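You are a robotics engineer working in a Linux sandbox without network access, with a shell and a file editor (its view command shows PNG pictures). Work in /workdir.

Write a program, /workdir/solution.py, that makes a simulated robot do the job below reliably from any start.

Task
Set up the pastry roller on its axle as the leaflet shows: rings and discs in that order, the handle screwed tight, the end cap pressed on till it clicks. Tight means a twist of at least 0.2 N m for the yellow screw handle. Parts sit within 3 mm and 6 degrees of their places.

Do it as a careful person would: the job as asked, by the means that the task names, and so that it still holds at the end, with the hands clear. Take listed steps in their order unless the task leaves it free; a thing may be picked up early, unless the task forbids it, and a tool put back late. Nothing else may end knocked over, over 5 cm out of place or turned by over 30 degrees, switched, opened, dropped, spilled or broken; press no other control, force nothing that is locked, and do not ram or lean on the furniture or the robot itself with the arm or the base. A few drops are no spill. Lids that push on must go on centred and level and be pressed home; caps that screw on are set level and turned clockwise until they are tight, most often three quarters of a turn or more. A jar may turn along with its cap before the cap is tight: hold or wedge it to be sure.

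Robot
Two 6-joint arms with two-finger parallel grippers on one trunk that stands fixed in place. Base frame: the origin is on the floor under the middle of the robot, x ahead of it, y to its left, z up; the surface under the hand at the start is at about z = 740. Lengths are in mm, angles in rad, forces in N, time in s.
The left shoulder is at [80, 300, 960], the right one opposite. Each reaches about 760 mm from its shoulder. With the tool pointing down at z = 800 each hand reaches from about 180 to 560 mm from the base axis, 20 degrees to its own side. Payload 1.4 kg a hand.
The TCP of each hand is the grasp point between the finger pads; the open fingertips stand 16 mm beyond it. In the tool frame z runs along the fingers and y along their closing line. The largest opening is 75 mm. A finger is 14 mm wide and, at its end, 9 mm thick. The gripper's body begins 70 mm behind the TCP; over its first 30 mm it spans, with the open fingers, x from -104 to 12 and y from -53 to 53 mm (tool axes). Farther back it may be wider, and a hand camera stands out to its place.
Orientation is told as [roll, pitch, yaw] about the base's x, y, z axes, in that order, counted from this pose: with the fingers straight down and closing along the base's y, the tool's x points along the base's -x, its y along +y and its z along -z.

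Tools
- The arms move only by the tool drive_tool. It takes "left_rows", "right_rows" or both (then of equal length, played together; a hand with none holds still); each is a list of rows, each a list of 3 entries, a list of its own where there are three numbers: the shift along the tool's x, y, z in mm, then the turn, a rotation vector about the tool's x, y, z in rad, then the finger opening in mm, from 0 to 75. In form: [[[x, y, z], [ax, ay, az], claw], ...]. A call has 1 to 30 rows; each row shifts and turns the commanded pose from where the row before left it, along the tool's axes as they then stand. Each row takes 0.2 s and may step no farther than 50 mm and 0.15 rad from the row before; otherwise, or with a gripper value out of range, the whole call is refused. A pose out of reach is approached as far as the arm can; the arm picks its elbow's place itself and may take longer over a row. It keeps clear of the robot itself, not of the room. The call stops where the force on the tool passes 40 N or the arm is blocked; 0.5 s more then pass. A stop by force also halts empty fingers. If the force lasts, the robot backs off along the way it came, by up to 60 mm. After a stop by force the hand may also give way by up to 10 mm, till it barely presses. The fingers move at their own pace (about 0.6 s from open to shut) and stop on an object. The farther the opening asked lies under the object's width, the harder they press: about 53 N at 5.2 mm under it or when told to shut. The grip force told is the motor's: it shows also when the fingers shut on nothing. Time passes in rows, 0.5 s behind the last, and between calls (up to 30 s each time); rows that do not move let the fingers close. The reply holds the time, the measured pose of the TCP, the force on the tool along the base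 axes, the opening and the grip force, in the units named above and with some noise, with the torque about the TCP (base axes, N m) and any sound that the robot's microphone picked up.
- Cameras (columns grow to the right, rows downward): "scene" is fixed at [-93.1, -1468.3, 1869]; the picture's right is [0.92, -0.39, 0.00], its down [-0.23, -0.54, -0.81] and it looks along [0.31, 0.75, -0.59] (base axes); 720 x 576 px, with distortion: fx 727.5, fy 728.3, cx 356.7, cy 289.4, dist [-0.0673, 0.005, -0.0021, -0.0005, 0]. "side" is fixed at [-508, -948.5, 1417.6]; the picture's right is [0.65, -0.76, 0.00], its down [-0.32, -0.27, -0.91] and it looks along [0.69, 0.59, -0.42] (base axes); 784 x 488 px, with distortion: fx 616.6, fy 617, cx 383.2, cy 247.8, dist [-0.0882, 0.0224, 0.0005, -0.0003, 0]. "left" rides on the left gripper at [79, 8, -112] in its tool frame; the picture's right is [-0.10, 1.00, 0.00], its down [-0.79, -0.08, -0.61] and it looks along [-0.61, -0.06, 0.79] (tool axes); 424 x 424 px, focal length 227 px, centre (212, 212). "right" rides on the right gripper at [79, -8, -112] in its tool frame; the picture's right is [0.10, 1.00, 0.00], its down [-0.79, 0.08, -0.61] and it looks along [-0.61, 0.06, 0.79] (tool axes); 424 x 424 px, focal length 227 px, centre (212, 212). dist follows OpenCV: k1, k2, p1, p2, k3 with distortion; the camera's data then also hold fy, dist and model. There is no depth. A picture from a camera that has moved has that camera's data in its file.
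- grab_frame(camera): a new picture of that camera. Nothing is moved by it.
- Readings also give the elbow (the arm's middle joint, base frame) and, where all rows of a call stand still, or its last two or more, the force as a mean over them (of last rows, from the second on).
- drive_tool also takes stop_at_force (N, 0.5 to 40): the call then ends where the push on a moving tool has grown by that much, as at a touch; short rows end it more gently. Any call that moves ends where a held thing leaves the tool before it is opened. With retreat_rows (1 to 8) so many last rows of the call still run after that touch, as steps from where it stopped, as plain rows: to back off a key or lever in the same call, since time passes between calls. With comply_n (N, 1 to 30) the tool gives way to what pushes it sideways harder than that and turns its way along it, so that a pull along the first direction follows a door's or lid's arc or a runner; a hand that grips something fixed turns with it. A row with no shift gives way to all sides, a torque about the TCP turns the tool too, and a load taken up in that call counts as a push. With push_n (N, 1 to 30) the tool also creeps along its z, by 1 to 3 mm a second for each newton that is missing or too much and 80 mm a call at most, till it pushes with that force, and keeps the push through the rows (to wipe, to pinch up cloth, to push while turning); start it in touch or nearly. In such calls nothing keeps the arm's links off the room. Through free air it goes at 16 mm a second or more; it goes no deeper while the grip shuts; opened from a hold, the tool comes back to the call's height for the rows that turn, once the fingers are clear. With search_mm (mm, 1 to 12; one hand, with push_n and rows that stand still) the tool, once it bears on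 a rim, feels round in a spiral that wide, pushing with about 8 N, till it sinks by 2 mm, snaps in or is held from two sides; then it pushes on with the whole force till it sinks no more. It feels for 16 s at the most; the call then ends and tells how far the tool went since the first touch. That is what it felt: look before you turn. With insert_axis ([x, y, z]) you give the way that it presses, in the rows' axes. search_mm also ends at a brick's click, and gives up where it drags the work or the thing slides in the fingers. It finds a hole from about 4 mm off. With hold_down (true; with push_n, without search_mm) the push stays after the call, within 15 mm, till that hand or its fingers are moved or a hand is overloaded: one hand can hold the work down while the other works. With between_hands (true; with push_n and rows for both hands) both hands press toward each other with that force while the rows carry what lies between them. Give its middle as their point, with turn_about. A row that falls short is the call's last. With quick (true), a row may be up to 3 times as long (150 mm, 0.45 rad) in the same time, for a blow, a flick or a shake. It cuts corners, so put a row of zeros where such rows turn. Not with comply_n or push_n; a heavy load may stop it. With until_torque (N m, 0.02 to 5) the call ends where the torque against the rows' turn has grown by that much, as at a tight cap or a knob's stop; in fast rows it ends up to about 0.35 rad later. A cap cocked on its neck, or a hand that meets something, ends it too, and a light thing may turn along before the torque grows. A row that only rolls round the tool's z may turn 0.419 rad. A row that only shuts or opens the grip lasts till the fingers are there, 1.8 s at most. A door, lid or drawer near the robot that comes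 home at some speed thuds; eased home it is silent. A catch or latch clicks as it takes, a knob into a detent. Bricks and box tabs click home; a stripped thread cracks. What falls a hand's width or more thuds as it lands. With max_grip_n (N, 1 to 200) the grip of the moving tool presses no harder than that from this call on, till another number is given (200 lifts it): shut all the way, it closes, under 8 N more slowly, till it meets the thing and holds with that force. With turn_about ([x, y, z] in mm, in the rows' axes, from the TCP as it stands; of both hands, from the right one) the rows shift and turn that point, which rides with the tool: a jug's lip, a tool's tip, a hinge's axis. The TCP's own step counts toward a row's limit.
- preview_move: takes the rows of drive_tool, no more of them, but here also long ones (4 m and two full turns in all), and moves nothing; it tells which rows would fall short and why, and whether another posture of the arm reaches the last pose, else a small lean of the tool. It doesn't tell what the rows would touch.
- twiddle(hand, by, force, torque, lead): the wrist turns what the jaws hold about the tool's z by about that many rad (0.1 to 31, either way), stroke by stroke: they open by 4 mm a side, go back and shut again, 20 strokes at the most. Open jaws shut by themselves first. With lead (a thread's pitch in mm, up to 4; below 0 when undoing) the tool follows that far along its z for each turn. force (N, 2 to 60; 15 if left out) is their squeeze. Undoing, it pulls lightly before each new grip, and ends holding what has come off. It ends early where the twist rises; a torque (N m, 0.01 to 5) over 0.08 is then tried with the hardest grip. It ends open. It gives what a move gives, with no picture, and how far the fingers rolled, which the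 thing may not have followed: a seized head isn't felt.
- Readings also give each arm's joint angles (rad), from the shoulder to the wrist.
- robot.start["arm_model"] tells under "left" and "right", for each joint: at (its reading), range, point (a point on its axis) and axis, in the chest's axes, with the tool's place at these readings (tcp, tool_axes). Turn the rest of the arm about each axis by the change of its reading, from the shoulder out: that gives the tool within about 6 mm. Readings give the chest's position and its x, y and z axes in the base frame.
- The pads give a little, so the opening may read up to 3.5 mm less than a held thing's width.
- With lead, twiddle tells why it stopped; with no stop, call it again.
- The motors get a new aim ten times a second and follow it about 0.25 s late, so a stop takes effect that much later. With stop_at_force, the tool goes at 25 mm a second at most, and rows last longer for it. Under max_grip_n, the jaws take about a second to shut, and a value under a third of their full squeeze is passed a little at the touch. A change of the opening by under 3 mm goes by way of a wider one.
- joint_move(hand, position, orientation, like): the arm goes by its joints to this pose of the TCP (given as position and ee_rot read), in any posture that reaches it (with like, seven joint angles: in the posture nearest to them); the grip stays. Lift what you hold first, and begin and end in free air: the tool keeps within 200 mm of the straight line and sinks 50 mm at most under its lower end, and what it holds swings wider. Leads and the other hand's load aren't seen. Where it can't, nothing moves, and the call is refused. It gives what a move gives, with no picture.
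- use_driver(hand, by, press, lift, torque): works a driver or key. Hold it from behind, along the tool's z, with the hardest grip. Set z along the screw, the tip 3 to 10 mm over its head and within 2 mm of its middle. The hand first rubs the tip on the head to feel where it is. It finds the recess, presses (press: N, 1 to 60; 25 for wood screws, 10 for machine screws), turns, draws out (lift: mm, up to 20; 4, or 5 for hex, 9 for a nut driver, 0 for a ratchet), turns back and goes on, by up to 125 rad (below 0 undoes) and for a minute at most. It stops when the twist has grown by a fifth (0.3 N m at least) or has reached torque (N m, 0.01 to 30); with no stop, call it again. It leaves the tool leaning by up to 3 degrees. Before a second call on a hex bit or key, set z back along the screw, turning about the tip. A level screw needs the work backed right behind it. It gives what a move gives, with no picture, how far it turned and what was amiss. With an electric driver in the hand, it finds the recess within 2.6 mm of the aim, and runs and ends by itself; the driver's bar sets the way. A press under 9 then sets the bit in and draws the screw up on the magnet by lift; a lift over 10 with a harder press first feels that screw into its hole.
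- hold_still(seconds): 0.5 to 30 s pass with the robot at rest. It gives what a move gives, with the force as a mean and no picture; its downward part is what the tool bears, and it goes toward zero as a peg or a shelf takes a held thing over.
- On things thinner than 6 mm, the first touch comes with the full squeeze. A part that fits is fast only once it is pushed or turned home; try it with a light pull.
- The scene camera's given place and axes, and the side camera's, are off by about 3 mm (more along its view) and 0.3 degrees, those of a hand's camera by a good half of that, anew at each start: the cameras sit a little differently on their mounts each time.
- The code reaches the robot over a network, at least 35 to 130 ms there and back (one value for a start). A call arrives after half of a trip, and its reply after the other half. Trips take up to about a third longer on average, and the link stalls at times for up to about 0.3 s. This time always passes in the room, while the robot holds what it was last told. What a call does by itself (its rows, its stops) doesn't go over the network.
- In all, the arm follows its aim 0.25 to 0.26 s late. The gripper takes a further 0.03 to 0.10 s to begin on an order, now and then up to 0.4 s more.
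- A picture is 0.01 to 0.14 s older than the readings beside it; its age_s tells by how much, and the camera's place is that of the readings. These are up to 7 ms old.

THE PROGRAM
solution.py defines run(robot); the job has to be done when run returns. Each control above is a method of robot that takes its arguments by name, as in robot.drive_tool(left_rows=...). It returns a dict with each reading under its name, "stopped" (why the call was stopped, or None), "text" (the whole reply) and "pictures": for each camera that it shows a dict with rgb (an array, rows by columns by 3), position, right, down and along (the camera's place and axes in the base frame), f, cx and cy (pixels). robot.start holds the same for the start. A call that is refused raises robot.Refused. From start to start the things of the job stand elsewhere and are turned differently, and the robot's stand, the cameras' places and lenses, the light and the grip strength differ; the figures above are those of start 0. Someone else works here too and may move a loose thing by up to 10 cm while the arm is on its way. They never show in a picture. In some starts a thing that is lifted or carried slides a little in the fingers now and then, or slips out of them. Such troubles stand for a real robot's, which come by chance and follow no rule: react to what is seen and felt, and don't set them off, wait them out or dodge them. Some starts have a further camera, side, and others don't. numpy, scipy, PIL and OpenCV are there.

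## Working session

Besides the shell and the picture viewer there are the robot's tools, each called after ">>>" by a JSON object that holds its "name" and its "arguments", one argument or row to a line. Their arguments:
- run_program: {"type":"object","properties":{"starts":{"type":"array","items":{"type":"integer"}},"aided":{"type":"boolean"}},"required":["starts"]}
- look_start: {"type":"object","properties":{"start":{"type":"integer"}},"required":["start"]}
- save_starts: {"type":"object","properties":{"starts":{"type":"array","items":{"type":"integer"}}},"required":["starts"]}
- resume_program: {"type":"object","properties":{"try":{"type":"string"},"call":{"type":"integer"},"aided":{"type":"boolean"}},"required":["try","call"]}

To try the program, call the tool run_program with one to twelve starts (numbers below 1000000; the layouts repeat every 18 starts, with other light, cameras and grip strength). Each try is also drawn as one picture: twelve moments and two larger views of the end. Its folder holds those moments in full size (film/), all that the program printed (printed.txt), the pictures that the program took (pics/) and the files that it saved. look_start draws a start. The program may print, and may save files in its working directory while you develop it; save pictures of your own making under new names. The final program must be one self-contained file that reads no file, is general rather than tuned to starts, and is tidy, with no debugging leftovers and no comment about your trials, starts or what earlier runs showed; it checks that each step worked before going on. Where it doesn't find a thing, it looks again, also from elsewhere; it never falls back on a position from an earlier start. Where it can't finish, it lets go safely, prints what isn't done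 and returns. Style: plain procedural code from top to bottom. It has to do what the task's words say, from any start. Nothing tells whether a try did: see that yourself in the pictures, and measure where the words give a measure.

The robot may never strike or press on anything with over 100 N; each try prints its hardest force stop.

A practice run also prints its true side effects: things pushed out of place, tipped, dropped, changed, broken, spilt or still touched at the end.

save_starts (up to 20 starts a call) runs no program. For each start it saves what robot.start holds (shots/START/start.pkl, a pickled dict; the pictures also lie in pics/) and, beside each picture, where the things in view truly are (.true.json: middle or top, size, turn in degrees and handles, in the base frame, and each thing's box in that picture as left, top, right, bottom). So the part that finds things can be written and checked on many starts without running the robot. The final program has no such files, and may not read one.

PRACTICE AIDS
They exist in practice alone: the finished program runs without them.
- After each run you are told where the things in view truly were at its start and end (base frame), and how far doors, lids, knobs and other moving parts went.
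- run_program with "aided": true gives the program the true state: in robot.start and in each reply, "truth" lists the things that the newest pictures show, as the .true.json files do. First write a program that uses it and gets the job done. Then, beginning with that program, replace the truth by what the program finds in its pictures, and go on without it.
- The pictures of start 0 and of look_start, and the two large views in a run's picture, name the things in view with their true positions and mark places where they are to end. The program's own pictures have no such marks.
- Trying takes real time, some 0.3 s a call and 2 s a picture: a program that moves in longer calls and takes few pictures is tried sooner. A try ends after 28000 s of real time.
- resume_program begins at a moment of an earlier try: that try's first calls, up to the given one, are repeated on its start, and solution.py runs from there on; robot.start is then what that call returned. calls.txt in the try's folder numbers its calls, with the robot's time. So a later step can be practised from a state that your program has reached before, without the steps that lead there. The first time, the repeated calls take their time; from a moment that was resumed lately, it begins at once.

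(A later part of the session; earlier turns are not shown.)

```bash
cd /workdir; ls; wc -l src/*.py; cat build.py; cat src/a_geometry.py
```

```text
__pycache__
build.py
cal.pkl
cal.py
cal2.py
cal3.py
col.py
core.py
dev.py
devtail.py
fr.py
kin.py
kin0.py
mont.py
pics
runs
s1.py
shots
solution.py
src
start0
t1.py
t2.py
t3.py
t4.py
v
vis0.py
  170 src/a_geometry.py
  227 src/c_vision.py
  125 src/d_survey.py
  522 total
import glob,sys,re
src=''.join(open(f).read() for f in sorted(glob.glob('/workdir/src/*.py')))
final='final' in sys.argv
if final: src=''.join(l for l in src.splitlines(True) if not l.rstrip().endswith('#D'))
open('/workdir/core.py','w').write(src)
if final: open('/workdir/solution.py','w').write(src.rstrip()+'\n')
else:
    tail=open('/workdir/devtail.py').read()
    if len(sys.argv)>1: tail+=open(sys.argv[1]).read()
    open('/workdir/solution.py','w').write(src+tail)
"""Set up the pastry roller: rings and discs on the axle, handle screwed tight, end cap clicked on.

Lengths are in mm and angles in rad, in the robot's base frame.
"""
import cv2
import numpy as np
from scipy.optimize import least_squares

TABLE_Z = 740.0
ORDER = ["white", "disc", "orange", "disc", "green", "disc", "blue", "disc", "white"]
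HEIGHT = {"white": 10, "disc": 10, "orange": 18, "green": 18, "blue": 18, "handle": 64, "cap": 17.5}
RADIUS = {"white": 28, "disc": 26.5, "orange": 24, "green": 24, "blue": 24, "handle": 17, "cap": 14}
BOARD_HALF, BOARD_TOP, PEG_PITCH, PEG_SEAT = 122.0, 8.0, 86.0, 16.0
AXLE_SEAT, AXLE_SHOULDER, AXLE_TIP = 72.0, 187.0, 201.0

UP = np.array([0.0, 0.0, 1.0])
DOWN = np.diag([-1.0, 1.0, -1.0])
SIDE = {"left": 1, "right": -1}

arms = {}
world = {}


class Unfinished(Exception):
    """The job cannot be taken any further."""


# ---------------------------------------------------------------- geometry

def norm(v):
    return np.linalg.norm(v, axis=-1)


def wrap(angle, period=2 * np.pi):
    return (angle + period / 2) % period - period / 2


def rotation(vector):
    return cv2.Rodrigues(np.asarray(vector, float))[0]


def rotation_vector(R):
    skew = np.array([R[2, 1] - R[1, 2], R[0, 2] - R[2, 0], R[1, 0] - R[0, 1]]) / 2
    return skew / np.sinc(np.arctan2(norm(skew), (np.trace(R) - 1) / 2) / np.pi)


def about(axis, angle):
    """Rotation matrices about base axis 0, 1 or 2."""
    i, j = (axis + 1) % 3, (axis + 2) % 3
    R = np.zeros(np.shape(angle) + (3, 3))
    R[..., axis, axis] = 1
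    R[..., i, i] = R[..., j, j] = np.cos(angle)
    R[..., j, i] = np.sin(angle)
    R[..., i, j] = -np.sin(angle)
    return R


def turned(R, v):
    return np.einsum("...ij,...j->...i", R, v)


def attitude(yaw, tilt):
    """Tool axes with a level closing line and the fingers leaning by tilt toward the heading yaw."""
    return about(2, yaw) @ about(1, -tilt) @ DOWN


def yaw_and_tilt(R):
    yaw = np.arctan2(-R[0, 1], R[1, 1])
    return yaw, np.arctan2(R[0, 2] * np.cos(yaw) + R[1, 2] * np.sin(yaw), -R[2, 2])


def heading(yaw):
    return np.stack([np.cos(yaw), np.sin(yaw), 0 * yaw], -1)


def circle(radius, z, count=36):
    return radius * heading(np.arange(count) * 2 * np.pi / count) + z * UP


def drum(radius, low, high, count=36):
    return np.vstack([circle(radius, low, count), circle(radius, high, count)])


def slab(half, low, high):
    return np.array([[x, y, z] for x in (-half, half) for y in (-half, half) for z in (low, high)], float)


# ---------------------------------------------------------------- arm model

JOINT_LOW = np.array([-2.583, -1.536, 0.035, -1.536, 0.035, -2.059])
JOINT_HIGH = np.array([3.019, 2.059, 3.054, 1.536, 3.107, 2.059])
UPPER_ARM, FOREARM, FOREARM_ANGLE = 264.0, np.hypot(245, 60), np.arctan2(245, 60)
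WRIST_DROP, WRIST_TO_TCP = 74.0, np.array([44.0, 0.0, 166.3])

# What sets an arm's true pose apart from its readings, and how large each term is apt to be.
OFFSETS, SHIFT, LEAN, LENGTHS = slice(0, 6), slice(6, 9), slice(9, 11), slice(11, 13)
SAG, TOOL, MOUNT, PLAY = slice(13, 17), slice(17, 20), slice(20, 23), 23
ERROR_SPREAD = np.r_[0.02, 0.03, 0.03, 0.08, 0.04, 0.04, 20, 8, 8, 0.01, 0.02, 2, 2,
                     [0.005] * 4, [0.8] * 3, [0.003] * 3, 0.0007]
USUAL_PLAY = 0.0024
AS_READ = np.zeros(len(ERROR_SPREAD))


def arm_base(hand, errors):
    return np.array([60.0, 300.0 * SIDE[hand], 960.0]) + errors[SHIFT], rotation([*errors[LEAN], 0])


def link_pitches(q):
    fore = q[..., 1] + q[..., 2] - np.pi / 2
    return q[..., 1], fore + FOREARM_ANGLE, fore + q[..., 3] - np.pi / 2


def joint_errors(q, errors):
    upper, fore, wrist = np.sin(link_pitches(q))
    sag, zero = errors[SAG], 0 * upper
    return errors[OFFSETS] + np.stack([zero, sag[0] * upper + sag[1] * fore, sag[2] * fore,
                                       sag[3] * wrist, zero, zero], -1)


def forward(hand, q, errors):
    """TCP, tool axes and the arm's corner points (elbow, wrist, wrist centre, wrist motor)."""
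    side = SIDE[hand]
    q = q + joint_errors(q, errors)
    base, lean = arm_base(hand, errors)
    plane = lean @ about(2, -side * q[..., 0])
    upper, fore, last = (plane @ about(1, pitch) for pitch in link_pitches(q))
    elbow = base + 20 * plane[..., 0] + (UPPER_ARM + errors[LENGTHS][0]) * upper[..., 2]
    wrist = elbow + (FOREARM + errors[LENGTHS][1]) * fore[..., 2]
    centre = wrist - WRIST_DROP * last[..., 2]
    R = last @ about(0, side * (q[..., 4] - np.pi / 2)) @ about(2, side * q[..., 5]) @ DOWN
    return centre + R @ (WRIST_TO_TCP + errors[TOOL]), R, (elbow, wrist, centre, centre + 62 * last[..., 0])


def inverse(hand, p, R, errors):
    """Joint readings that bring the TCP to this pose; nan where it is out of reach."""
    side = SIDE[hand]
    base, lean = arm_base(hand, errors)
    centre = (p - R @ (WRIST_TO_TCP + errors[TOOL]) - base) @ lean
    swing = np.arctan2(centre[..., 1], centre[..., 0])
    M = about(2, -swing) @ lean.T @ R @ DOWN
    pitch = np.arctan2(M[..., 0, 2], M[..., 2, 2])
    out = norm(centre[..., :2]) - 20 + WRIST_DROP * np.sin(pitch)
    up = centre[..., 2] + WRIST_DROP * np.cos(pitch)
    a, b = np.array([UPPER_ARM, FOREARM]) + errors[LENGTHS]
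    with np.errstate(invalid="ignore"):
        bend = np.arccos((out ** 2 + up ** 2 - a * a - b * b) / (2 * a * b))
    shoulder = np.arctan2(out, up) - np.arctan2(b * np.sin(bend), a + b * np.cos(bend))
    q = np.stack([-side * swing, shoulder, np.pi / 2 + bend - FOREARM_ANGLE,
                  np.pi / 2 + pitch - shoulder - bend + FOREARM_ANGLE,
                  np.pi / 2 - side * np.arcsin(np.clip(M[..., 1, 2], -1, 1)),
                  side * np.arctan2(M[..., 1, 0], M[..., 1, 1])], -1)
    return q - joint_errors(q - joint_errors(q, errors), errors)


def link_angles(q, play, errors):
    """The first joint's link trails its motor by some play, on the side it last moved from."""
    return q - np.eye(6)[0] * play * (USUAL_PLAY + errors[PLAY])


def tool_pose(hand):
    arm = arms[hand]
    return forward(hand, link_angles(arm["q"], arm["play"], arm["errors"]), arm["errors"])[:2]


def camera_pose(hand, q, play, errors):
    p, R, _ = forward(hand, link_angles(q, play, errors), errors)
    place, axes = arms[hand]["camera"]
    return p + R @ place, R @ rotation(errors[MOUNT]) @ axes
```

```bash
cd /workdir; cat src/c_vision.py; cat src/d_survey.py
```

```text
# ---------------------------------------------------------------- pictures

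def colour_masks(image):
    red, green, blue = np.moveaxis(image, -1, 0)
    warm, mild, value = np.log(red / green), np.log(green / blue), image.max(-1)
    grey = (abs(warm - 0.01) < 0.09) & (abs(mild - 0.01) < 0.14)
    masks = {
        "yellow": (mild > 0.7) & (warm < 0.12 + 0.16 * mild) & (warm > -0.1) & (value > 45),
        "orange": (warm > 0.42) & (mild > 0.45) & (warm > 0.2 + 0.2 * mild) & (value > 60),
        "green": (warm < -0.25) & (mild > 0.38) & (value > 25),
        "blue": (mild < -0.2) & (warm < -0.2) & (value > 30),
        "white": grey & (value > 150),
        "grey": grey & (value > 45),
        "black": (value < 85) & (abs(warm) < 0.25) & (abs(mild) < 0.25),
        "wood": (warm > 0.13) & (warm < 0.5) & (mild > 0.15) & (mild < 0.62) & (value > 45),
        "table": (warm < -0.09) & (warm > -0.3) & (mild > -0.06) & (mild < 0.22) & (value > 70),
    }
    return {name: mask.astype(np.float32) for name, mask in masks.items()}


def develop(picture, camera):
    """Turn a picture into a view: colours balanced on the mint table top, sorted into masks."""
    raw = picture["rgb"].astype(np.float32) + 2
    warm, mild = np.log(raw[..., 0] / raw[..., 1]), np.log(raw[..., 1] / raw[..., 2])
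    table = (warm < -0.05) & (warm > -0.35) & (mild > -0.05) & (mild < 0.35) & (raw[..., 1] > 70)
    gains = world.setdefault("gains", {})
    if table.mean() > 0.04:
        gains[camera] = np.float32([142, 170, 162]) / np.median(raw[table], 0)
    image = raw * gains.get(camera, np.float32(1))
    u, _, v = np.linalg.svd(np.array([picture["right"], picture["down"], picture["along"]]).T)
    return {"image": image, "masks": colour_masks(image), "p": np.array(picture["position"], float), "R": u @ v,
            "f": np.array([picture["f"], picture.get("fy", picture["f"])]),
            "centre": np.array([picture["cx"], picture["cy"]]) - 0.5,
            "dist": np.array(picture.get("dist", np.zeros(5)), float), "in_front": []}


def project(view, points):
    local = (points - view["p"]) @ view["R"]
    x, y = np.moveaxis(local[..., :2] / np.maximum(local[..., 2:], 5), -1, 0)
    k1, k2, p1, p2, k3 = view["dist"]
    r = np.minimum(x * x + y * y, 2)
    stretch = 1 + r * (k1 + r * (k2 + r * k3))
    bent = np.stack([x * stretch + 2 * p1 * x * y + p2 * (r + 2 * x * x),
                     y * stretch + p1 * (r + 2 * y * y) + 2 * p2 * x * y], -1)
    return view["centre"] + view["f"] * bent


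def back_project(view, pixels, z):
    flat = cv2.undistortPoints(((pixels - view["centre"]) / view["f"])[:, None], np.eye(3), view["dist"])[:, 0]
    rays = np.c_[flat, np.ones(len(flat))] @ view["R"].T
    return view["p"] + rays * ((z - view["p"][2]) / np.minimum(rays[:, 2:], -1e-3))


def sample(image, pixels):
    grid = pixels.reshape(-1, pixels.shape[-2], 2).astype(np.float32)
    values = [cv2.remap(image, grid[i:i + 30000], None, cv2.INTER_LINEAR) for i in range(0, len(grid), 30000)]
    return np.concatenate(values).reshape(pixels.shape[:-1] + image.shape[2:])


def in_picture(view, pixels, border=4):
    size = np.array(view["image"].shape[1::-1])
    return ((pixels > border) & (pixels < size - 1 - border)).all(-1)


# ---------------------------------------------------------------- shapes

def ring_shape(colour, radius):
    return [(colour, np.vstack([drum(radius - 1.2, 0, 18), drum(radius, 1.2, 16.8)]))]


def finger_shape(side, opening):
    """Corners of a finger in the tool frame."""
    corners = np.array([[7, 0, 14.5], [-5, 0, 14.5], [7, 3, 14.5], [-5, 3, 14.5], [11, 0, -68], [11, 26, -68],
                        [-68, 0, -68], [-68, 26, -68]], float)
    return (corners + [0, opening / 2, 0]) * [1, side, 1]


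# Each kind of thing as convex pieces with their colours, standing on its own origin.
SHAPES = {
    "white": [("white", circle(27.8, 9.7))],
    "disc": [("yellow", drum(13, 0, 10))]
            + [("yellow", drum(9, 3.5, 6.5, 24) + centre) for centre in circle(17.5, 0, 12)],
    "orange": ring_shape("orange", 23.4),
    "green": ring_shape("green", 23.4),
    "blue": ring_shape("blue", 23.8),
    "handle": [("yellow", drum(17, 0, 4)), ("yellow", drum(13.9, 4, 56, 6)), ("yellow", drum(4.5, 56, 64))],
    "cap": [("black", np.vstack([drum(14, 0, 14), circle(11, 17.5)]))],
    "board": [("wood", slab(BOARD_HALF, 0, BOARD_TOP))],
    "axle": [("yellow", drum(17, AXLE_SEAT - 4, AXLE_SEAT)), ("yellow", drum(12.5, 42, AXLE_SEAT - 4)),
             ("any", drum(6, AXLE_SEAT, AXLE_SHOULDER))],
}
SYMMETRY = {"disc": np.pi / 6, "handle": np.pi / 3}


def new_thing(kind, p, yaw=0.0):
    return {"kind": kind, "p": np.array(p, float), "R": about(2, yaw)}


def pieces(thing):
    return [(colour, thing["p"] + points @ thing["R"].T) for colour, points in SHAPES[thing["kind"]]]


def paint(canvas, view, points, value):
    pixels = np.clip(project(view, points), -3000, 3000)
    cv2.fillConvexPoly(canvas, cv2.convexHull(np.int32(np.round(pixels * 16))), value, shift=4)


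def outline(view, points):
    """Points along a convex piece's outline, two pixels apart, with their outward normals."""
    pixels = project(view, points)
    first = cv2.convexHull(pixels.astype(np.float32), returnPoints=False).ravel()
    second = np.roll(first, -1)
    sides = pixels[second] - pixels[first]
    ends = np.r_[0, np.cumsum(norm(sides))]
    places = np.arange(1, ends[-1], max(2, ends[-1] / 500))
    k = np.searchsorted(ends, places) - 1
    share = ((places - ends[k]) / norm(sides)[k])[:, None]
    normals = sides[k, ::-1] * [1, -1] / norm(sides)[k, None]
    return points[first[k]] * (1 - share) + points[second[k]] * share, normals


def visible_outlines(view, things, others):
    """For each thing, the stretches of its outline that nothing known hides: (index, colour, points, normals)."""
    layers = [(norm(points.mean(0) - view["p"]) + 1e4 * (thing["kind"] == "board"), index, colour, points)
              for index, thing in enumerate(things + others) for colour, points in pieces(thing)
              if ((points - view["p"]) @ view["R"][:, 2]).min() > 15]
    layers.sort(key=lambda layer: -layer[0])
    canvas = np.full(view["image"].shape[:2], -1, np.int32)
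    for rank, layer in enumerate(layers):
        paint(canvas, view, layer[3], rank)
    for points in view["in_front"]:
        paint(canvas, view, points, len(layers))
    colours = np.array([layer[2] for layer in layers] + ["", ""])
    found = []
    for rank, (_, index, colour, points) in enumerate(layers):
        if index < len(things):
            points, normals = outline(view, points)
            pixels = project(view, points)
            free = in_picture(view, pixels)
            for step in (1.6, 3):
                column, row = np.int32(np.round(pixels + step * normals) * free[:, None]).T
                beyond = canvas[row, column]
                free &= (beyond <= rank) & ((colours[beyond] != colour) | (beyond == rank))
            if free.any():
                found.append((index, colour, points[free], normals[free]))
    return found


def find_edges(view, colour, pixels, normals, reach):
    """How far along each normal the edge of this colour lies, and whether there is one."""
    steps = np.arange(-reach - 2.5, reach + 2.6, 0.5)
    line = pixels[:, None] + steps[:, None] * normals[:, None]
    profile, rows, k = sample(view["image"], line), np.arange(len(line)), np.arange(5, len(steps) - 5)
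    if colour == "any":
        contrast = np.minimum(norm(profile[:, k - 2] - profile[:, k + 2]) / 22, 1.2)
        contrast += 0.002 * norm(profile[:, k - 1] - profile[:, k + 1])
    else:
        total = np.c_[np.zeros(len(line)), np.cumsum(sample(view["masks"][colour], line), 1)]
        contrast = (total[:, k] - total[:, k - 5] - total[:, k + 6] + total[:, k + 1]) / 5
    best = np.argmax(contrast - 0.25 * abs(steps[k]) / reach, 1)
    window = profile[rows[:, None], k[best, None] + np.arange(-5, 6)]
    inside, outside = window[:, :2].mean(1), window[:, -2:].mean(1)
    jump = inside - outside
    share = np.einsum("nsc,nc->ns", window - outside[:, None], jump) / (norm(jump)[:, None] ** 2 + 1)
    offsets = steps[k[best]] - 2.75 + 0.5 * np.clip(share, 0, 1).sum(1)
    found = (contrast[rows, best] > 0.6) & (norm(jump) > 12) & in_picture(view, pixels + offsets[:, None] * normals)
    if colour == "wood":
        found &= colour_masks(outside + 1)["table"] > 0
    return offsets, found


def nudged(body, change):
    return {**body, "p": body["p"] + change[:3], "R": rotation(change[3:]) @ body["R"]}


def align(view, things, spreads, camera_spread=0.0, others=(), reaches=(6, 4, 2.5, 2)):
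    """Fit the things and the camera to the picture's edges.

    A spread is a 6 x 6 matrix, or its diagonal, that tells how far a body may shift and turn.
    Gives the fitted view and things, the share of each outline that was matched, and the covariance.
    """
    prior = np.zeros((6 * len(things) + 7,) * 2)
    for i, spread in enumerate([camera_spread, *spreads]):
        prior[6 * i:6 * i + 6, 6 * i:6 * i + 6] = spread if np.ndim(spread) == 2 else np.eye(6) * spread
    prior[-1, -1] = 0.25
    x, information = np.zeros(len(prior)), np.eye(len(prior))
    matched, expected = np.zeros(len(things)), np.zeros(len(things))

    def bodies():
        change = (prior @ x)[:-1].reshape(-1, 6)
        return nudged(view, change[0]), [nudged(thing, c) for thing, c in zip(things, change[1:])]

    for reach in reaches:
        seen, placed = bodies()
        rows, misses, owners = [np.zeros((0, len(x)))], [np.zeros(0)], [np.zeros(0, int)]
        expected[:] = 0
        for index, colour, points, normals in visible_outlines(seen, placed, list(others)):
            pixels = project(seen, points)
            offsets, found = find_edges(seen, colour, pixels, normals, reach)
            slope = np.stack([((project(seen, points + 0.1 * e) - pixels) * normals).sum(1) for e in np.eye(3)], 1) * 10
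            row = np.zeros((len(points), len(x)))
            row[:, :6] = -np.c_[slope, np.cross(points - seen["p"], slope)]
            row[:, 6 * index + 6:6 * index + 12] = np.c_[slope, np.cross(points - placed[index]["p"], slope)]
            row[:, -1] = 1
            rows.append(row[found] @ prior)
            misses.append(offsets[found])
            owners.append(np.full(found.sum(), index))
            expected[index] += len(points)
        rows, misses, owners = np.vstack(rows), np.concatenate(misses), np.concatenate(owners)
        misses = misses + rows[:, :-1] @ x[:-1]
        for scale in (reach, reach / 2, reach / 3, reach / 3):
            weights = 1 / (1 + ((misses - rows @ x) / scale) ** 2) / max(0.8, reach / 3) ** 2
            information = np.eye(len(x)) + rows.T @ (rows * weights[:, None])
            x = np.linalg.solve(information, rows.T @ (weights * misses))
        matched = np.bincount(owners, abs(misses - rows @ x) < 1, len(things))
    return *bodies(), matched / np.maximum(expected, 12), prior @ np.linalg.inv(information) @ prior.T


def fit_thing(view, thing, spread, others=(), reaches=(8, 5, 3, 2, 2)):
    """Fit one thing, trying its lobes or corners both ways. Gives the thing and the share matched."""
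    turns = (0, SYMMETRY[thing["kind"]] / 2) if thing["kind"] in SYMMETRY else (0,)
    fits = [align(view, [{**thing, "R": thing["R"] @ about(2, turn)}], [spread], 0.0, others, reaches)
            for turn in turns]
    best = max(fits, key=lambda fit: fit[2][0])
    return best[1][0], best[2][0]


# ---------------------------------------------------------------- finding things

def in_workspace(p):
    reach = np.minimum(*(norm(p[..., :2] - [60, 300 * side]) for side in SIDE.values()))
    return (p[..., 0] > 120) & (reach < 800)


def open_mask(view, colour, known):
    """A colour's mask without the pixels that the fingers or known things account for."""
    hidden = np.zeros(view["image"].shape[:2], np.uint8)
    for points in view["in_front"] + [points for thing in known for _, points in pieces(thing)]:
        if ((points - view["p"]) @ view["R"][:, 2]).min() > 5:
            paint(hidden, view, points, 1)
    return view["masks"][colour] * (1 - cv2.dilate(hidden, np.ones((3, 3), np.uint8)))


def spot(view, kind, z, known=(), R=np.eye(3)):
    """Places at height z where a patch has this kind's colour, size and shape: (score, place), best first."""
    colour = SHAPES[kind][0][0]
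    body = np.vstack([points for c, points in SHAPES[kind] if c == colour])
    if kind == "white":
        body = drum(28, 5, 10)
    body = body[::max(1, len(body) // 48)] @ R.T
    mask = open_mask(view, colour, known)
    pixels = np.argwhere(mask > 0)[:, ::-1].astype(float)
    if not len(pixels):
        return []
    middle = (body.min(0) + body.max(0)) / 2
    places = back_project(view, pixels, z + middle[2]) - middle
    places = np.unique(np.round(places[in_workspace(places)] / 3), axis=0) * 3
    places[:, 2] = z
    if not len(places):
        return []
    corners = project(view, places[:, None] + body)
    rim = np.take_along_axis(corners, np.argmax(corners @ circle(1, 0, 16)[:, :2].T, 1)[..., None], 1)
    centre = (rim.min(1, keepdims=True) + rim.max(1, keepdims=True)) / 2
    spokes = rim - centre
    inner = np.concatenate([centre + share * spokes for share in (0.6, 0.8)], 1)
    outer = centre + spokes * (1.2 + 1.5 / (norm(spokes)[..., None] + 0.1))
    ground = sample(np.maximum(view["masks"]["table"], view["masks"]["wood"]), outer).mean(1)
    score = sample(mask, inner).mean(1) * (1 - sample(mask, outer).mean(1)) * (norm(spokes).mean(1) > 3)
    if kind == "axle":
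        stand = project(view, places[:, None] + np.vstack([circle(14, 22, 8), circle(32, 8, 8)]))
        score *= sample(view["masks"]["grey"], stand).mean(1) * np.minimum(1, 0.2 + 4 * ground)
    else:
        score *= np.minimum(1, ground / 0.5)
    found = []
    while score.max() > 0.3 and len(found) < 8:
        best = np.argmax(score)
        found.append((score[best], places[best]))
        score[norm(places - places[best]) < 36] = 0
    return found


def find_board(view):
    """The peg board as the best square of wood and parts on the table: (score, thing)."""
    grid = np.stack(np.meshgrid(np.arange(0, 900, 4.0), np.arange(-800, 800, 4.0), TABLE_Z + BOARD_TOP), -1)[:, :, 0]
    pixels, masks = project(view, grid), view["masks"]
    plan = sample(masks["wood"] + 0.7 * (masks["yellow"] - masks["table"]), pixels)
    offsets = np.stack(np.meshgrid(*[np.arange(-200, 201, 4.0)] * 2, 0), -1)[:, :, 0]
    best = (0, None)
    for yaw in np.arange(0, np.pi / 2, 0.04):
        edge = abs(offsets @ about(2, yaw)).max(-1)
        inner, outer = edge < BOARD_HALF, (edge >= BOARD_HALF) & (edge < BOARD_HALF + 20)
        score = cv2.filter2D(plan, -1, np.float32(inner / inner.sum() - 0.6 * outer / outer.sum()))
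        score *= in_workspace(grid)
        k = np.unravel_index(np.argmax(score), score.shape)
        if score[k] > best[0]:
            best = (score[k], new_thing("board", grid[k] - BOARD_TOP * UP, yaw))
    return best


def find_leaflet(view):
    """The leaning leaflet behind the board: (score, heading toward it, distance of its foot from the board)."""
    yaw, distance = np.meshgrid(np.arange(-1.6, 1.61, 0.035), np.arange(170, 460, 5.0))
    along, across = heading(yaw)[..., None, :], heading(yaw + np.pi / 2)[..., None, :]
    foot = world["board"]["p"] + distance[..., None, None] * along + np.linspace(-130, 130, 27)[:, None] * across
    slope = 0.57 * along + UP
    grey = view["image"].mean(-1)
    inked = np.float32(cv2.morphologyEx(grey, cv2.MORPH_BLACKHAT, np.ones((9, 9), np.uint8)) > 35)
    face = np.concatenate([project(view, foot + height * slope) for height in range(30, 200, 20)], -2)
    score = (sample(view["masks"]["table"], project(view, foot - 12 * along)).mean(-1)
             * sample(view["masks"]["grey"], project(view, foot + 10 * slope)).mean(-1)
             * sample(view["masks"]["grey"], face).mean(-1) * np.minimum(1, 8 * sample(inked, face).mean(-1)))
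    k = np.unravel_index(np.argmax(score), score.shape)
    return score[k], yaw[k], distance[k]


def pegs():
    board = world["board"]
    grid = np.array([[i * PEG_PITCH, j * PEG_PITCH, PEG_SEAT] for i in (-1, 0, 1) for j in (-1, 0, 1)])
    return board["p"] + grid @ board["R"].T


def beyond_board(p):
    """How far a place lies outside the board's edge; below zero on it."""
    return abs((p - world["board"]["p"]) @ world["board"]["R"])[..., :2].max(-1) - BOARD_HALF


def fixtures():
    return [world["axle"]] + world["stack"]


def find_parts(view, kinds):
    """The loose parts of these kinds that a view shows: (score, thing), best first."""
    found = []
    for kind in kinds:
        for z in (TABLE_Z + PEG_SEAT, TABLE_Z + BOARD_TOP, TABLE_Z):
            for score, p in spot(view, kind, z, fixtures()):
                if z == TABLE_Z + PEG_SEAT:
                    fits = norm(pegs() - p).min() < 14 and kind not in ("handle", "cap")
                else:
                    fits = (beyond_board(p) < 0) == (z > TABLE_Z)
                if fits and norm((p - world["axle"]["p"])[:2]) > 30:
                    found.append((score + 0.1 * (z == TABLE_Z + PEG_SEAT), new_thing(kind, p)))
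    kept = []
    for score, thing in sorted(found, key=lambda pair: -pair[0]):
        colour = SHAPES[thing["kind"]][0][0]
        middle = project(view, thing["p"] + HEIGHT[thing["kind"]] / 2 * UP)
        size = view["f"][0] * 22 / norm(thing["p"] - view["p"])
        if all(c != colour or norm(m - middle) > size for _, _, c, m in kept):
            kept.append((score, thing, colour, middle))
    return [entry[:2] for entry in kept]
```

```bash
cd /workdir; cat dev.py col.py kin.py; echo ------; cat cal.py | head -120; echo -----; cat s1.py
```

```text
from kin import *
import pickle,time,os
np.set_printoptions(suppress=True,linewidth=200,precision=3)
LOG=[];ST={};CMD={};GR={}
def init(robot):
    global rob
    rob=robot;note(robot.start,'start')
    for h in SIDE: CMD[h]=pose(h);GR[h]=ST[h+'_width'] if ST[h+'_gripper_force']<3 else 0
def note(r,tag):
    ST.update({k:v for k,v in r.items() if k!='pictures'})
    d={k:v for k,v in r.items() if k!='pictures'};d['tag']=tag;d['cmd']=dict(CMD)
    if tag in('start','pic'): d['pictures']={c:dict(p) for c,p in r['pictures'].items()}
    LOG.append(d);return r
def pose(h): return np.array(ST[h+'_position']),rpy2R(ST[h+'_ee_rot'])
def rows_to(p0,R0,p,R,g,step,rstep=0.14):
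    w=logR(R0.T@R);n=max(1,int(np.ceil(max(np.linalg.norm(p-p0)/step,np.linalg.norm(w)/rstep))))
    return [[((R0@rv(w*i/n)).T@(p-p0)/n).tolist(),(w/n).tolist(),float(np.clip(g,0,75))] for i in range(n)]
def go(h,p,R=None,g=None,step=30,still=1,fromcmd=True,**kw):
    p=np.array(p,float)
    p0,R0=CMD[h] if fromcmd else pose(h)
    if R is None:R=R0
    if g is not None: GR[h]=g
    rows=rows_to(p0,R0,p,R,GR[h],step)+[[[0,0,0],[0,0,0],float(np.clip(GR[h],0,75))]]*still
    CMD[h]=(p,R)
    for i in range(0,len(rows),30):
        r=note(rob.drive_tool(**{h+'_rows':rows[i:i+30]},**kw),'go')
        if r['stopped']: break
    a,B=pose(h)
    say('go',h,p,'err',a-p,np.degrees(logR(B@R.T)),'F',r[h+'_wrist_force'],'w',r[h+'_width'],r[h+'_gripper_force'],r['stopped'],'t',r['clock'])
    return r
def pic(c): return note(rob.grab_frame(camera=c),'pic')
def save(): pickle.dump(LOG,open('log.pkl','wb'))
def say(*a):
    with open('say.txt','a') as f: print(*a,file=f)
from kin import *
def hand_balls(h,w):
    B=[]
    for s in(-1,1):
        for z,x0,x1,th in[(9,-2,2,9),(-3,-12,3,10),(-18,-24,3,13),(-33,-34,3,16),(-48,-48,2,20),(-64,-94,2,22)]:
            for x in np.linspace(x0,x1,max(1,int((x1-x0)/14)+2 if x1-x0>5 else 1)): B.append([x,s*(w/2+th/2),z,th/2+1])
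    for x in np.linspace(-90,-2,5):
        for y in np.linspace(-40,40,5): B.append([x,y,-85,16])
    for z in(-120,-145,-170): B.append([-44,0,z,33])
    for x in(5,25,45): B.append([x,8*SIDE[h],-112,9])
    B.append([79,8*SIDE[h],-112,20])
    return np.array(B,float)
def balls(h,q,w=75):
    p,R,ps,ax=fk(h,q,True);B=hand_balls(h,w);W=B.copy();W[:,:3]=B[:,:3]@R.T+p
    E=[[*(ps[2]+(ps[3]-ps[2])*t),38] for t in np.linspace(0,1,7)]+[[*(ps[4]+ax[4]*SIDE[h]*d),36] for d in(0,35,65)]+[[*(ps[3]+ps[4])/2,38]]
    return np.vstack([W,E])
def boxd(P,lo,hi):
    d=np.maximum(lo-P,P-hi);return np.linalg.norm(np.maximum(d,0),axis=1)+np.minimum(d.max(1),0)
def clear(h,p,R,axle,tyaw):
    q=ik(h,p,R)
    if not ok(q,0.1) or q[2]<0.55: return -99
    B=balls(h,q);P=B[:,:3];r=B[:,3]
    d=np.minimum(P[:,2]-800,boxd(P,np.array([-70,-425,790]),np.array([170,425,850])))
    d=np.minimum(d,np.hypot(np.hypot(*(P[:,:2]-axle[:2]).T),np.maximum(P[:,2]-941,0))-6)
    u=(P[:,:2]-axle[:2])@[np.cos(tyaw),np.sin(tyaw)]
    d=np.minimum(d,np.maximum((298+0.57*(P[:,2]-740)-u)*0.87,P[:,2]-1000))
    d=np.minimum(d,np.hypot(P[:,0]-60,P[:,1]-300*SIDE[h])-60+1000*(np.arange(len(P))>len(P)-12))
    return (d-r).min()
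import numpy as np, cv2
def rv(v): return cv2.Rodrigues(np.asarray(v,float))[0]
def logR(R): return cv2.Rodrigues(np.asarray(R,float))[0].ravel()
def Rz(a): return rv([0,0,a])
def Ry(a): return rv([0,a,0])
def Rx(a): return rv([a,0,0])
DOWN=np.diag([-1.,1,-1])
def rpy2R(r): return Rz(r[2])@Ry(r[1])@Rx(r[0])@DOWN
def R2rpy(R):
    M=R@DOWN.T
    return [float(np.arctan2(M[2,1],M[2,2])),float(-np.arcsin(np.clip(M[2,0],-1,1))),float(np.arctan2(M[1,0],M[0,0]))]
def tool(yaw,tilt): return Rz(yaw)@Ry(-tilt)@DOWN
SIDE={'left':1,'right':-1}
LO=np.array([-2.583,-1.536,0.035,-1.536,0.035,-2.059]);HI=np.array([3.019,2.059,3.054,1.536,3.107,2.059])
Q0=np.array([0,0,np.pi/2,np.pi/2,np.pi/2,0])
def chain(h):
    s=SIDE[h]
    P=np.array([[60,300*s,919],[80,300*s,960],[80,300*s,1224],[325,300*s,1284],[325,300*s,1210],[325,300*s,1174.7]],float)
    A=np.array([[0,0,-s],[0,1,0],[0,1,0],[0,1,0],[s,0,0],[0,0,s]],float)
    return P,A,np.array([281,300*s,1043.7])
def fk(h,q,full=False):
    P,A,T=chain(h);R=np.eye(3);t=np.zeros(3);ps=[];ax=[]
    for i in range(6):
        ps.append(R@P[i]+t);ax.append(R@A[i])
        r=rv(A[i]*(q[i]-Q0[i]));t=t+R@(P[i]-r@P[i]);R=R@r
    if full: return R@T+t,R@DOWN,np.array(ps),np.array(ax)
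    return R@T+t,R@DOWN
def ik(h,p,R):
    s=SIDE[h]
    W=p-R@np.array([44,0,166.3])-np.array([60,300*s,960])
    az=np.arctan2(W[1],W[0]);M=Rz(-az)@R@DOWN.T   # Ry(a) Rx(b) Rz(c)
    b=-np.arcsin(np.clip(M[1,2],-1,1));a=np.arctan2(M[0,2],M[2,2]);c=np.arctan2(M[1,0],M[1,1])
    r=np.hypot(W[0],W[1])-20+74*np.sin(a);z=W[2]+74*np.cos(a)
    L1=264;L2=np.hypot(245,60);d=np.hypot(r,z)
    if d>L1+L2 or d<60: return None
    e=np.arccos((d*d-L1*L1-L2*L2)/(2*L1*L2))
    q2=np.arctan2(r,z)-np.arctan2(L2*np.sin(e),L1+L2*np.cos(e))
    d3=e-np.arctan2(245,60)
    return np.array([-s*az,q2,np.pi/2+d3,np.pi/2+a-q2-d3,np.pi/2+s*b,s*c])
def ok(q,m=0.05): return q is not None and (q>LO+m).all() and (q<HI-m).all()
def q6(j): return np.array(j)[[0,1,3,4,5,6]]
------
from vis0 import *
import sys
def objects(T):
    O=[];bc=np.array(T[3]['centre']);Rb=None
    # exact grid fit
    pts=np.array([T[i]['centre'][:2] for i in(0,1,3,5,7,8)])-bc[:2];y=np.radians(T[3]['yaw']);g=np.round(pts@Rz(y)[:2,:2]/86)*86
    y=np.arctan2((g[:,0]*pts[:,1]-g[:,1]*pts[:,0]).sum(),(g*pts).sum());c0=bc[:2]+(pts-g@Rz(y)[:2,:2].T).mean(0)
    for k,i in enumerate((0,1,3,5,7,8)):
        c=np.r_[c0+Rz(y)[:2,:2]@g[k],0]
        if 'white' in T[i]['name']: O.append(('white',c+np.vstack([circ(28,756.5),circ(28,765.5)])))
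        else: O.append(('yellow',c+np.vstack([circ(25.6,759.5),circ(25.6,762.5)])))
    O.append(('wood',np.r_[c0,0]+np.array([[a,b,z] for a in(-122,122) for b in(-122,122) for z in(740,748)])@Rz(y).T))
    for t in T:
        n=t['name'].split()[0]
        if n in('orange','green','blue') and t['centre'][2]==749: O.append((n,np.r_[t['centre'][:2],0]+np.vstack([circ(23.6,741),circ(23.6,757)])))
    return O
def moved(c,x):
    d=dict(c);R=rv(x[3:])@axes(c);d['position']=c['position']+x[:3];d['right'],d['down'],d['along']=R.T;return d
def fit(c,O,draw=False):
    f=balance(c['rgb']);cl={k:v.astype(np.float32) for k,v in classes(f).items()};cl['wood']=np.maximum(cl['wood'],cl['yellow'])
    x=np.zeros(6);g=np.arange(-0.18,0.181,0.015);G=np.array([[a,b,d] for a in g for b in g for d in g[4:-4:2]])@axes(c).T
    sc=np.zeros(len(G));Rs=np.array([rv(w) for w in G]);bl=classes(f)
    for n,P in O:
        if n=='wood': continue
        m=P.mean(0);Q=m+circ(16,0,6)-c['position'];Q=np.einsum('pj,gjk->gpk',Q,Rs)+c['position']
        if (m-c['position'])@c['along']<40: continue
        uv=project(c,Q);sc+=(sample(cv2.GaussianBlur(bl[n].astype(np.float32),(0,0),2),uv)*((uv>0)&(uv<423)).all(-1)*(uv[...,1]<240)).mean(1)*(0.6 if n=='white' else 1)
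    x[3:]=G[np.argmax(sc)]
    for L in(14,10,8,4,3,2.5):
        cc=moved(c,x);D=[]
        for k,(n,P) in enumerate(O):
            X,nn=hull_samples(cc,P)
            if not len(X): continue
            uv=project(cc,X);e,g,co=edges(f,cl[n],uv,nn,L)
            g&=co.max(1)>85
            if n=='wood': g&=classes(co)['table']
            if n=='white' and L<8: g&=X[:,2]>760
            D.append(np.c_[X,nn,uv+e[:,None]*nn,np.full(len(X),k)][g])
        D=np.vstack(D);res=lambda x:((project(moved(c,x),D[:,:3])-D[:,5:7])*D[:,3:5]).sum(1)
        for it in range(4):
            r=res(x);J=np.array([(res(x+d)-r)/d.sum() for d in np.diag([.01]*3+[1e-5]*3)]).T
            w=1/(1+(r/(L*0.3))**2);Pm=np.diag([1/10**2]*3+[1/0.06**2]*3)*(1 if L>5 else 0.01)
            H=J.T@(J*w[:,None])+Pm;x=x-np.linalg.solve(H,J.T@(w*r)+Pm@x)
        if '-v' in sys.argv: print(L,len(r),x,np.median(abs(r)))
    r=res(x)
    if draw:
        im=cv2.resize(c['rgb'][:,:,::-1],None,fx=3,fy=3,interpolation=cv2.INTER_CUBIC)
        for p,q in zip(project(moved(c,x),D[:,:3]),D[:,5:7]):
            cv2.circle(im,tuple(int(v) for v in p*3+1.5),1,(0,0,255),-1);im[int(q[1]*3+1.5),int(q[0]*3+1.5)]=(255,0,0)
        return im[:750]
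    return x,np.sqrt(np.diag(np.linalg.inv(H))),np.median(abs(r)),len(r),{O[int(k)][0]:round(np.median(r[D[:,7]==k]),2) for k in np.unique(D[:,7])}
if __name__=='__main__':
  out=[]
  for s in(0,8,15):
    L=pickle.load(open(f'runs/004_start{s}/log.pkl','rb'));O=objects(truth(s));last=None
    for d in L:
        if d['tag']!='pic': prev=last;last=d;continue
        h,c=list(d['pictures'].items())[0]
        if h not in SIDE: continue
        x,sd,md,n,b=fit(c,O)
        out.append(dict(s=s,h=h,x=x,sd=sd,md=md,n=n,cam={k:v for k,v in c.items() if k!='rgb'},d={k:v for k,v in last.items() if k!='pictures'},prev={k:v for k,v in prev.items() if k!='pictures'}))
        if len(out)%9==0: print(s,h,x[:3],np.degrees(x[3:]),sd[:3],round(md,2),n,{k:float(v) for k,v in b.items()})
        if len(out)==5: cv2.imwrite('v/a.png',fit(c,O,True))
  pickle.dump(out,open('cal.pkl','wb'))
-----
from core import *
import core,pickle,json,time,sys
np.set_printoptions(suppress=True,linewidth=200,precision=1)
KN={'white guide ring':'white','yellow fluted disc':'disc','orange ribbed ring':'orange','green dotted ring':'green','blue grooved ring':'blue','yellow screw handle':'handle','black end cap':'cap'}
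def tr(i):
    T=json.load(open(f'shots/{i}/pics/000_scene.true.json'))['things'];return T
if __name__=='__main__':
 for i in (map(int,sys.argv[1:]) if sys.argv[1:] else range(18)):
  s=pickle.load(open(f'shots/{i}/start.pkl','rb'));T=tr(i)
  for cam in('scene','side'):
    if cam not in s['pictures']: continue
    world.clear();t=time.time();v=develop(s['pictures'][cam],cam);sc,b=find_board(v);world['board']=b;world['stack']=[]
    ax=spot(v,'axle',TABLE_Z);A=[x['centre'] for x in T if 'axle' in x['name']]
    o=f"{i} {cam} board {sc:.2f} {norm((b['p']-T[3]['centre'])[:2]):.0f} axle {[round(float(a[0]),2) for a in ax]} {norm((ax[0][1]-A[0])[:2]) if A and ax else -1:.0f} leaf {np.array(find_leaflet(v))*[10,57.3,1]}"
    if not ax: print(o);continue
    world['axle']=new_thing('axle',ax[0][1]);good=[];bad=[]
    for sc,th in find_parts(v,HEIGHT):
        d=min(norm((th['p']-x['centre'])[:2]) for x in T if KN.get(x['name'])==th['kind'])
        (good if d<15 else bad).append((th['kind'],round(float(sc),2),int(d)))
    print(o,len(good),'low',good[-2:],'maxerr',max(g[2] for g in good),'BAD',bad,'%.1fs'%(time.time()-t))
```

View /workdir/start0/pics/000_scene.png

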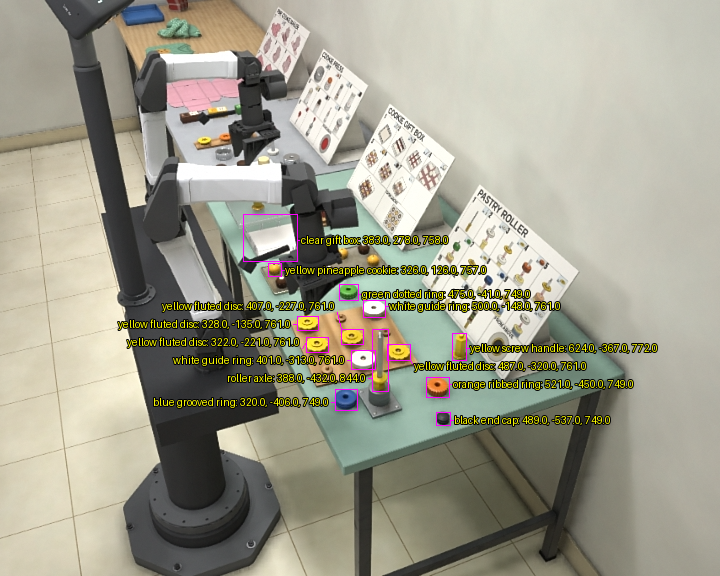

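```bash
cd /workdir; ls runs runs/003_start0 runs/003_start0/pics runs/004_start0 v | head -150; cat shots/0/pics/000_scene.true.json | head -c 2500
```

```text
runs:
002_start1
003_start0
004_start0
004_start15
004_start8
005_start2

runs/003_start0:
calls.txt
film
film.png
log.pkl
pics
printed.txt
solution.py

runs/003_start0/pics:
000_left.json
000_left.png
000_right.json
000_right.png
000_scene.json
000_scene.png
000_side.json
000_side.png
005_right.json
005_right.png
008_right.json
008_right.png
009_scene.json
009_scene.png
010_side.json
010_side.png
012_right.json
012_right.png
014_right.json
014_right.png
016_right.json
016_right.png
019_right.json
019_right.png
021_right.json
021_right.png
023_right.json
023_right.png
024_side.json
024_side.png
027_right.json
027_right.png
028_side.json
028_side.png

runs/004_start0:
calls.txt
film
film.png
log.pkl
pics
printed.txt
solution.py

v:
a.png
b.png
leaf.png
scene0.png
scene1.png
scene2.png
side0.png
side1.png
side2.png
{"time_s": 0.0, "things": [{"name": "white guide ring", "centre": [401.0, -313.0, 761.0], "size": [56.0, 56.0, 10.0], "yaw": -94.0, "tilt": 0, "foot_top_z": [756.0, 766.0], "box": [351, 350, 375, 369]}, {"name": "yellow fluted disc", "centre": [328.0, -135.0, 761.0], "size": [53.0, 53.0, 10.0], "yaw": -94.0, "tilt": 0, "foot_top_z": [756.0, 766.0], "box": [297, 316, 318, 330]}, {"name": "orange ribbed ring", "centre": [521.0, -450.0, 749.0], "size": [48.0, 48.0, 18.0], "yaw": -167.0, "tilt": 0, "foot_top_z": [740.0, 758.0], "box": [426, 377, 449, 397]}, {"name": "yellow fluted disc", "centre": [407.0, -227.0, 761.0], "size": [53.0, 53.0, 10.0], "yaw": -94.0, "tilt": 0, "foot_top_z": [756.0, 766.0], "box": [341, 329, 363, 344]}, {"name": "green dotted ring", "centre": [475.0, -41.0, 749.0], "size": [48.0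, 48.0, 18.0], "yaw": 1.0, "tilt": 0, "foot_top_z": [740.0, 758.0], "box": [339, 284, 358, 300]}, {"name": "yellow fluted disc", "centre": [487.0, -320.0, 761.0], "size": [53.0, 53.0, 10.0], "yaw": -94.0, "tilt": 0, "foot_top_z": [756.0, 766.0], "box": [387, 344, 410, 360]}, {"name": "blue grooved ring", "centre": [320.0, -406.0, 749.0], "size": [48.0, 48.0, 18.0], "yaw": 18.0, "tilt": 0, "foot_top_z": [740.0, 758.0], "box": [335, 389, 357, 410]}, {"name": "yellow fluted disc", "centre": [322.0, -221.0, 761.0], "size": [53.0, 53.0, 10.0], "yaw": -94.0, "tilt": 0, "foot_top_z": [756.0, 766.0], "box": [306, 337, 328, 352]}, {"name": "white guide ring", "centre": [500.0, -148.0, 761.0], "size": [56.0, 56.0, 10.0], "yaw": -94.0, "tilt": 0, "foot_top_z": [756.0, 766.0], "box": [363, 300, 385, 317]}, {"name": "yellow screw handle", "centre": [624.0, -367.0, 772.0], "size": [34.0, 34.0, 64.0], "yaw": 151.0, "tilt": 0, "foot_top_z": [740.0, 804.0], "box": [452, 333, 466, 360]}, {"name": "black end cap", "centre": [489.0, -537.0, 749.0], "size": [28.0, 28.0, 18.0], "yaw": -15.0, "tilt": 0, "foot_top_z": [740.0, 757.0], "box": [436, 412, 450, 425]}, {"name": "roller axle", "centre": [388.0, -432.0, 844.0], "size": [34.0, 34.0, 193.0], "yaw": -90.0, "tilt": 0, "foot_top_z": [748.0, 941.0], "box": [372, 329, 388, 391]}, {"name": "clear gift box", "centre": [383.0, 278.0, 758.0], "size": [162.0, 162.0, 36.0], "yaw": -90.0, "tilt": 0, "foot_top_z": [740.0, 776.0], "box": [243, 214, 297, 261]}, {"name": "yellow pineapple cookie", "centre": [326.0, 126.0, 757.0], "size": [35.0, 35.0, 26.0], "yaw": -90.0, "tilt": 0, "foot_top_z": [744.0, 770.0], "box": [268, 263, 281, 276]},
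```

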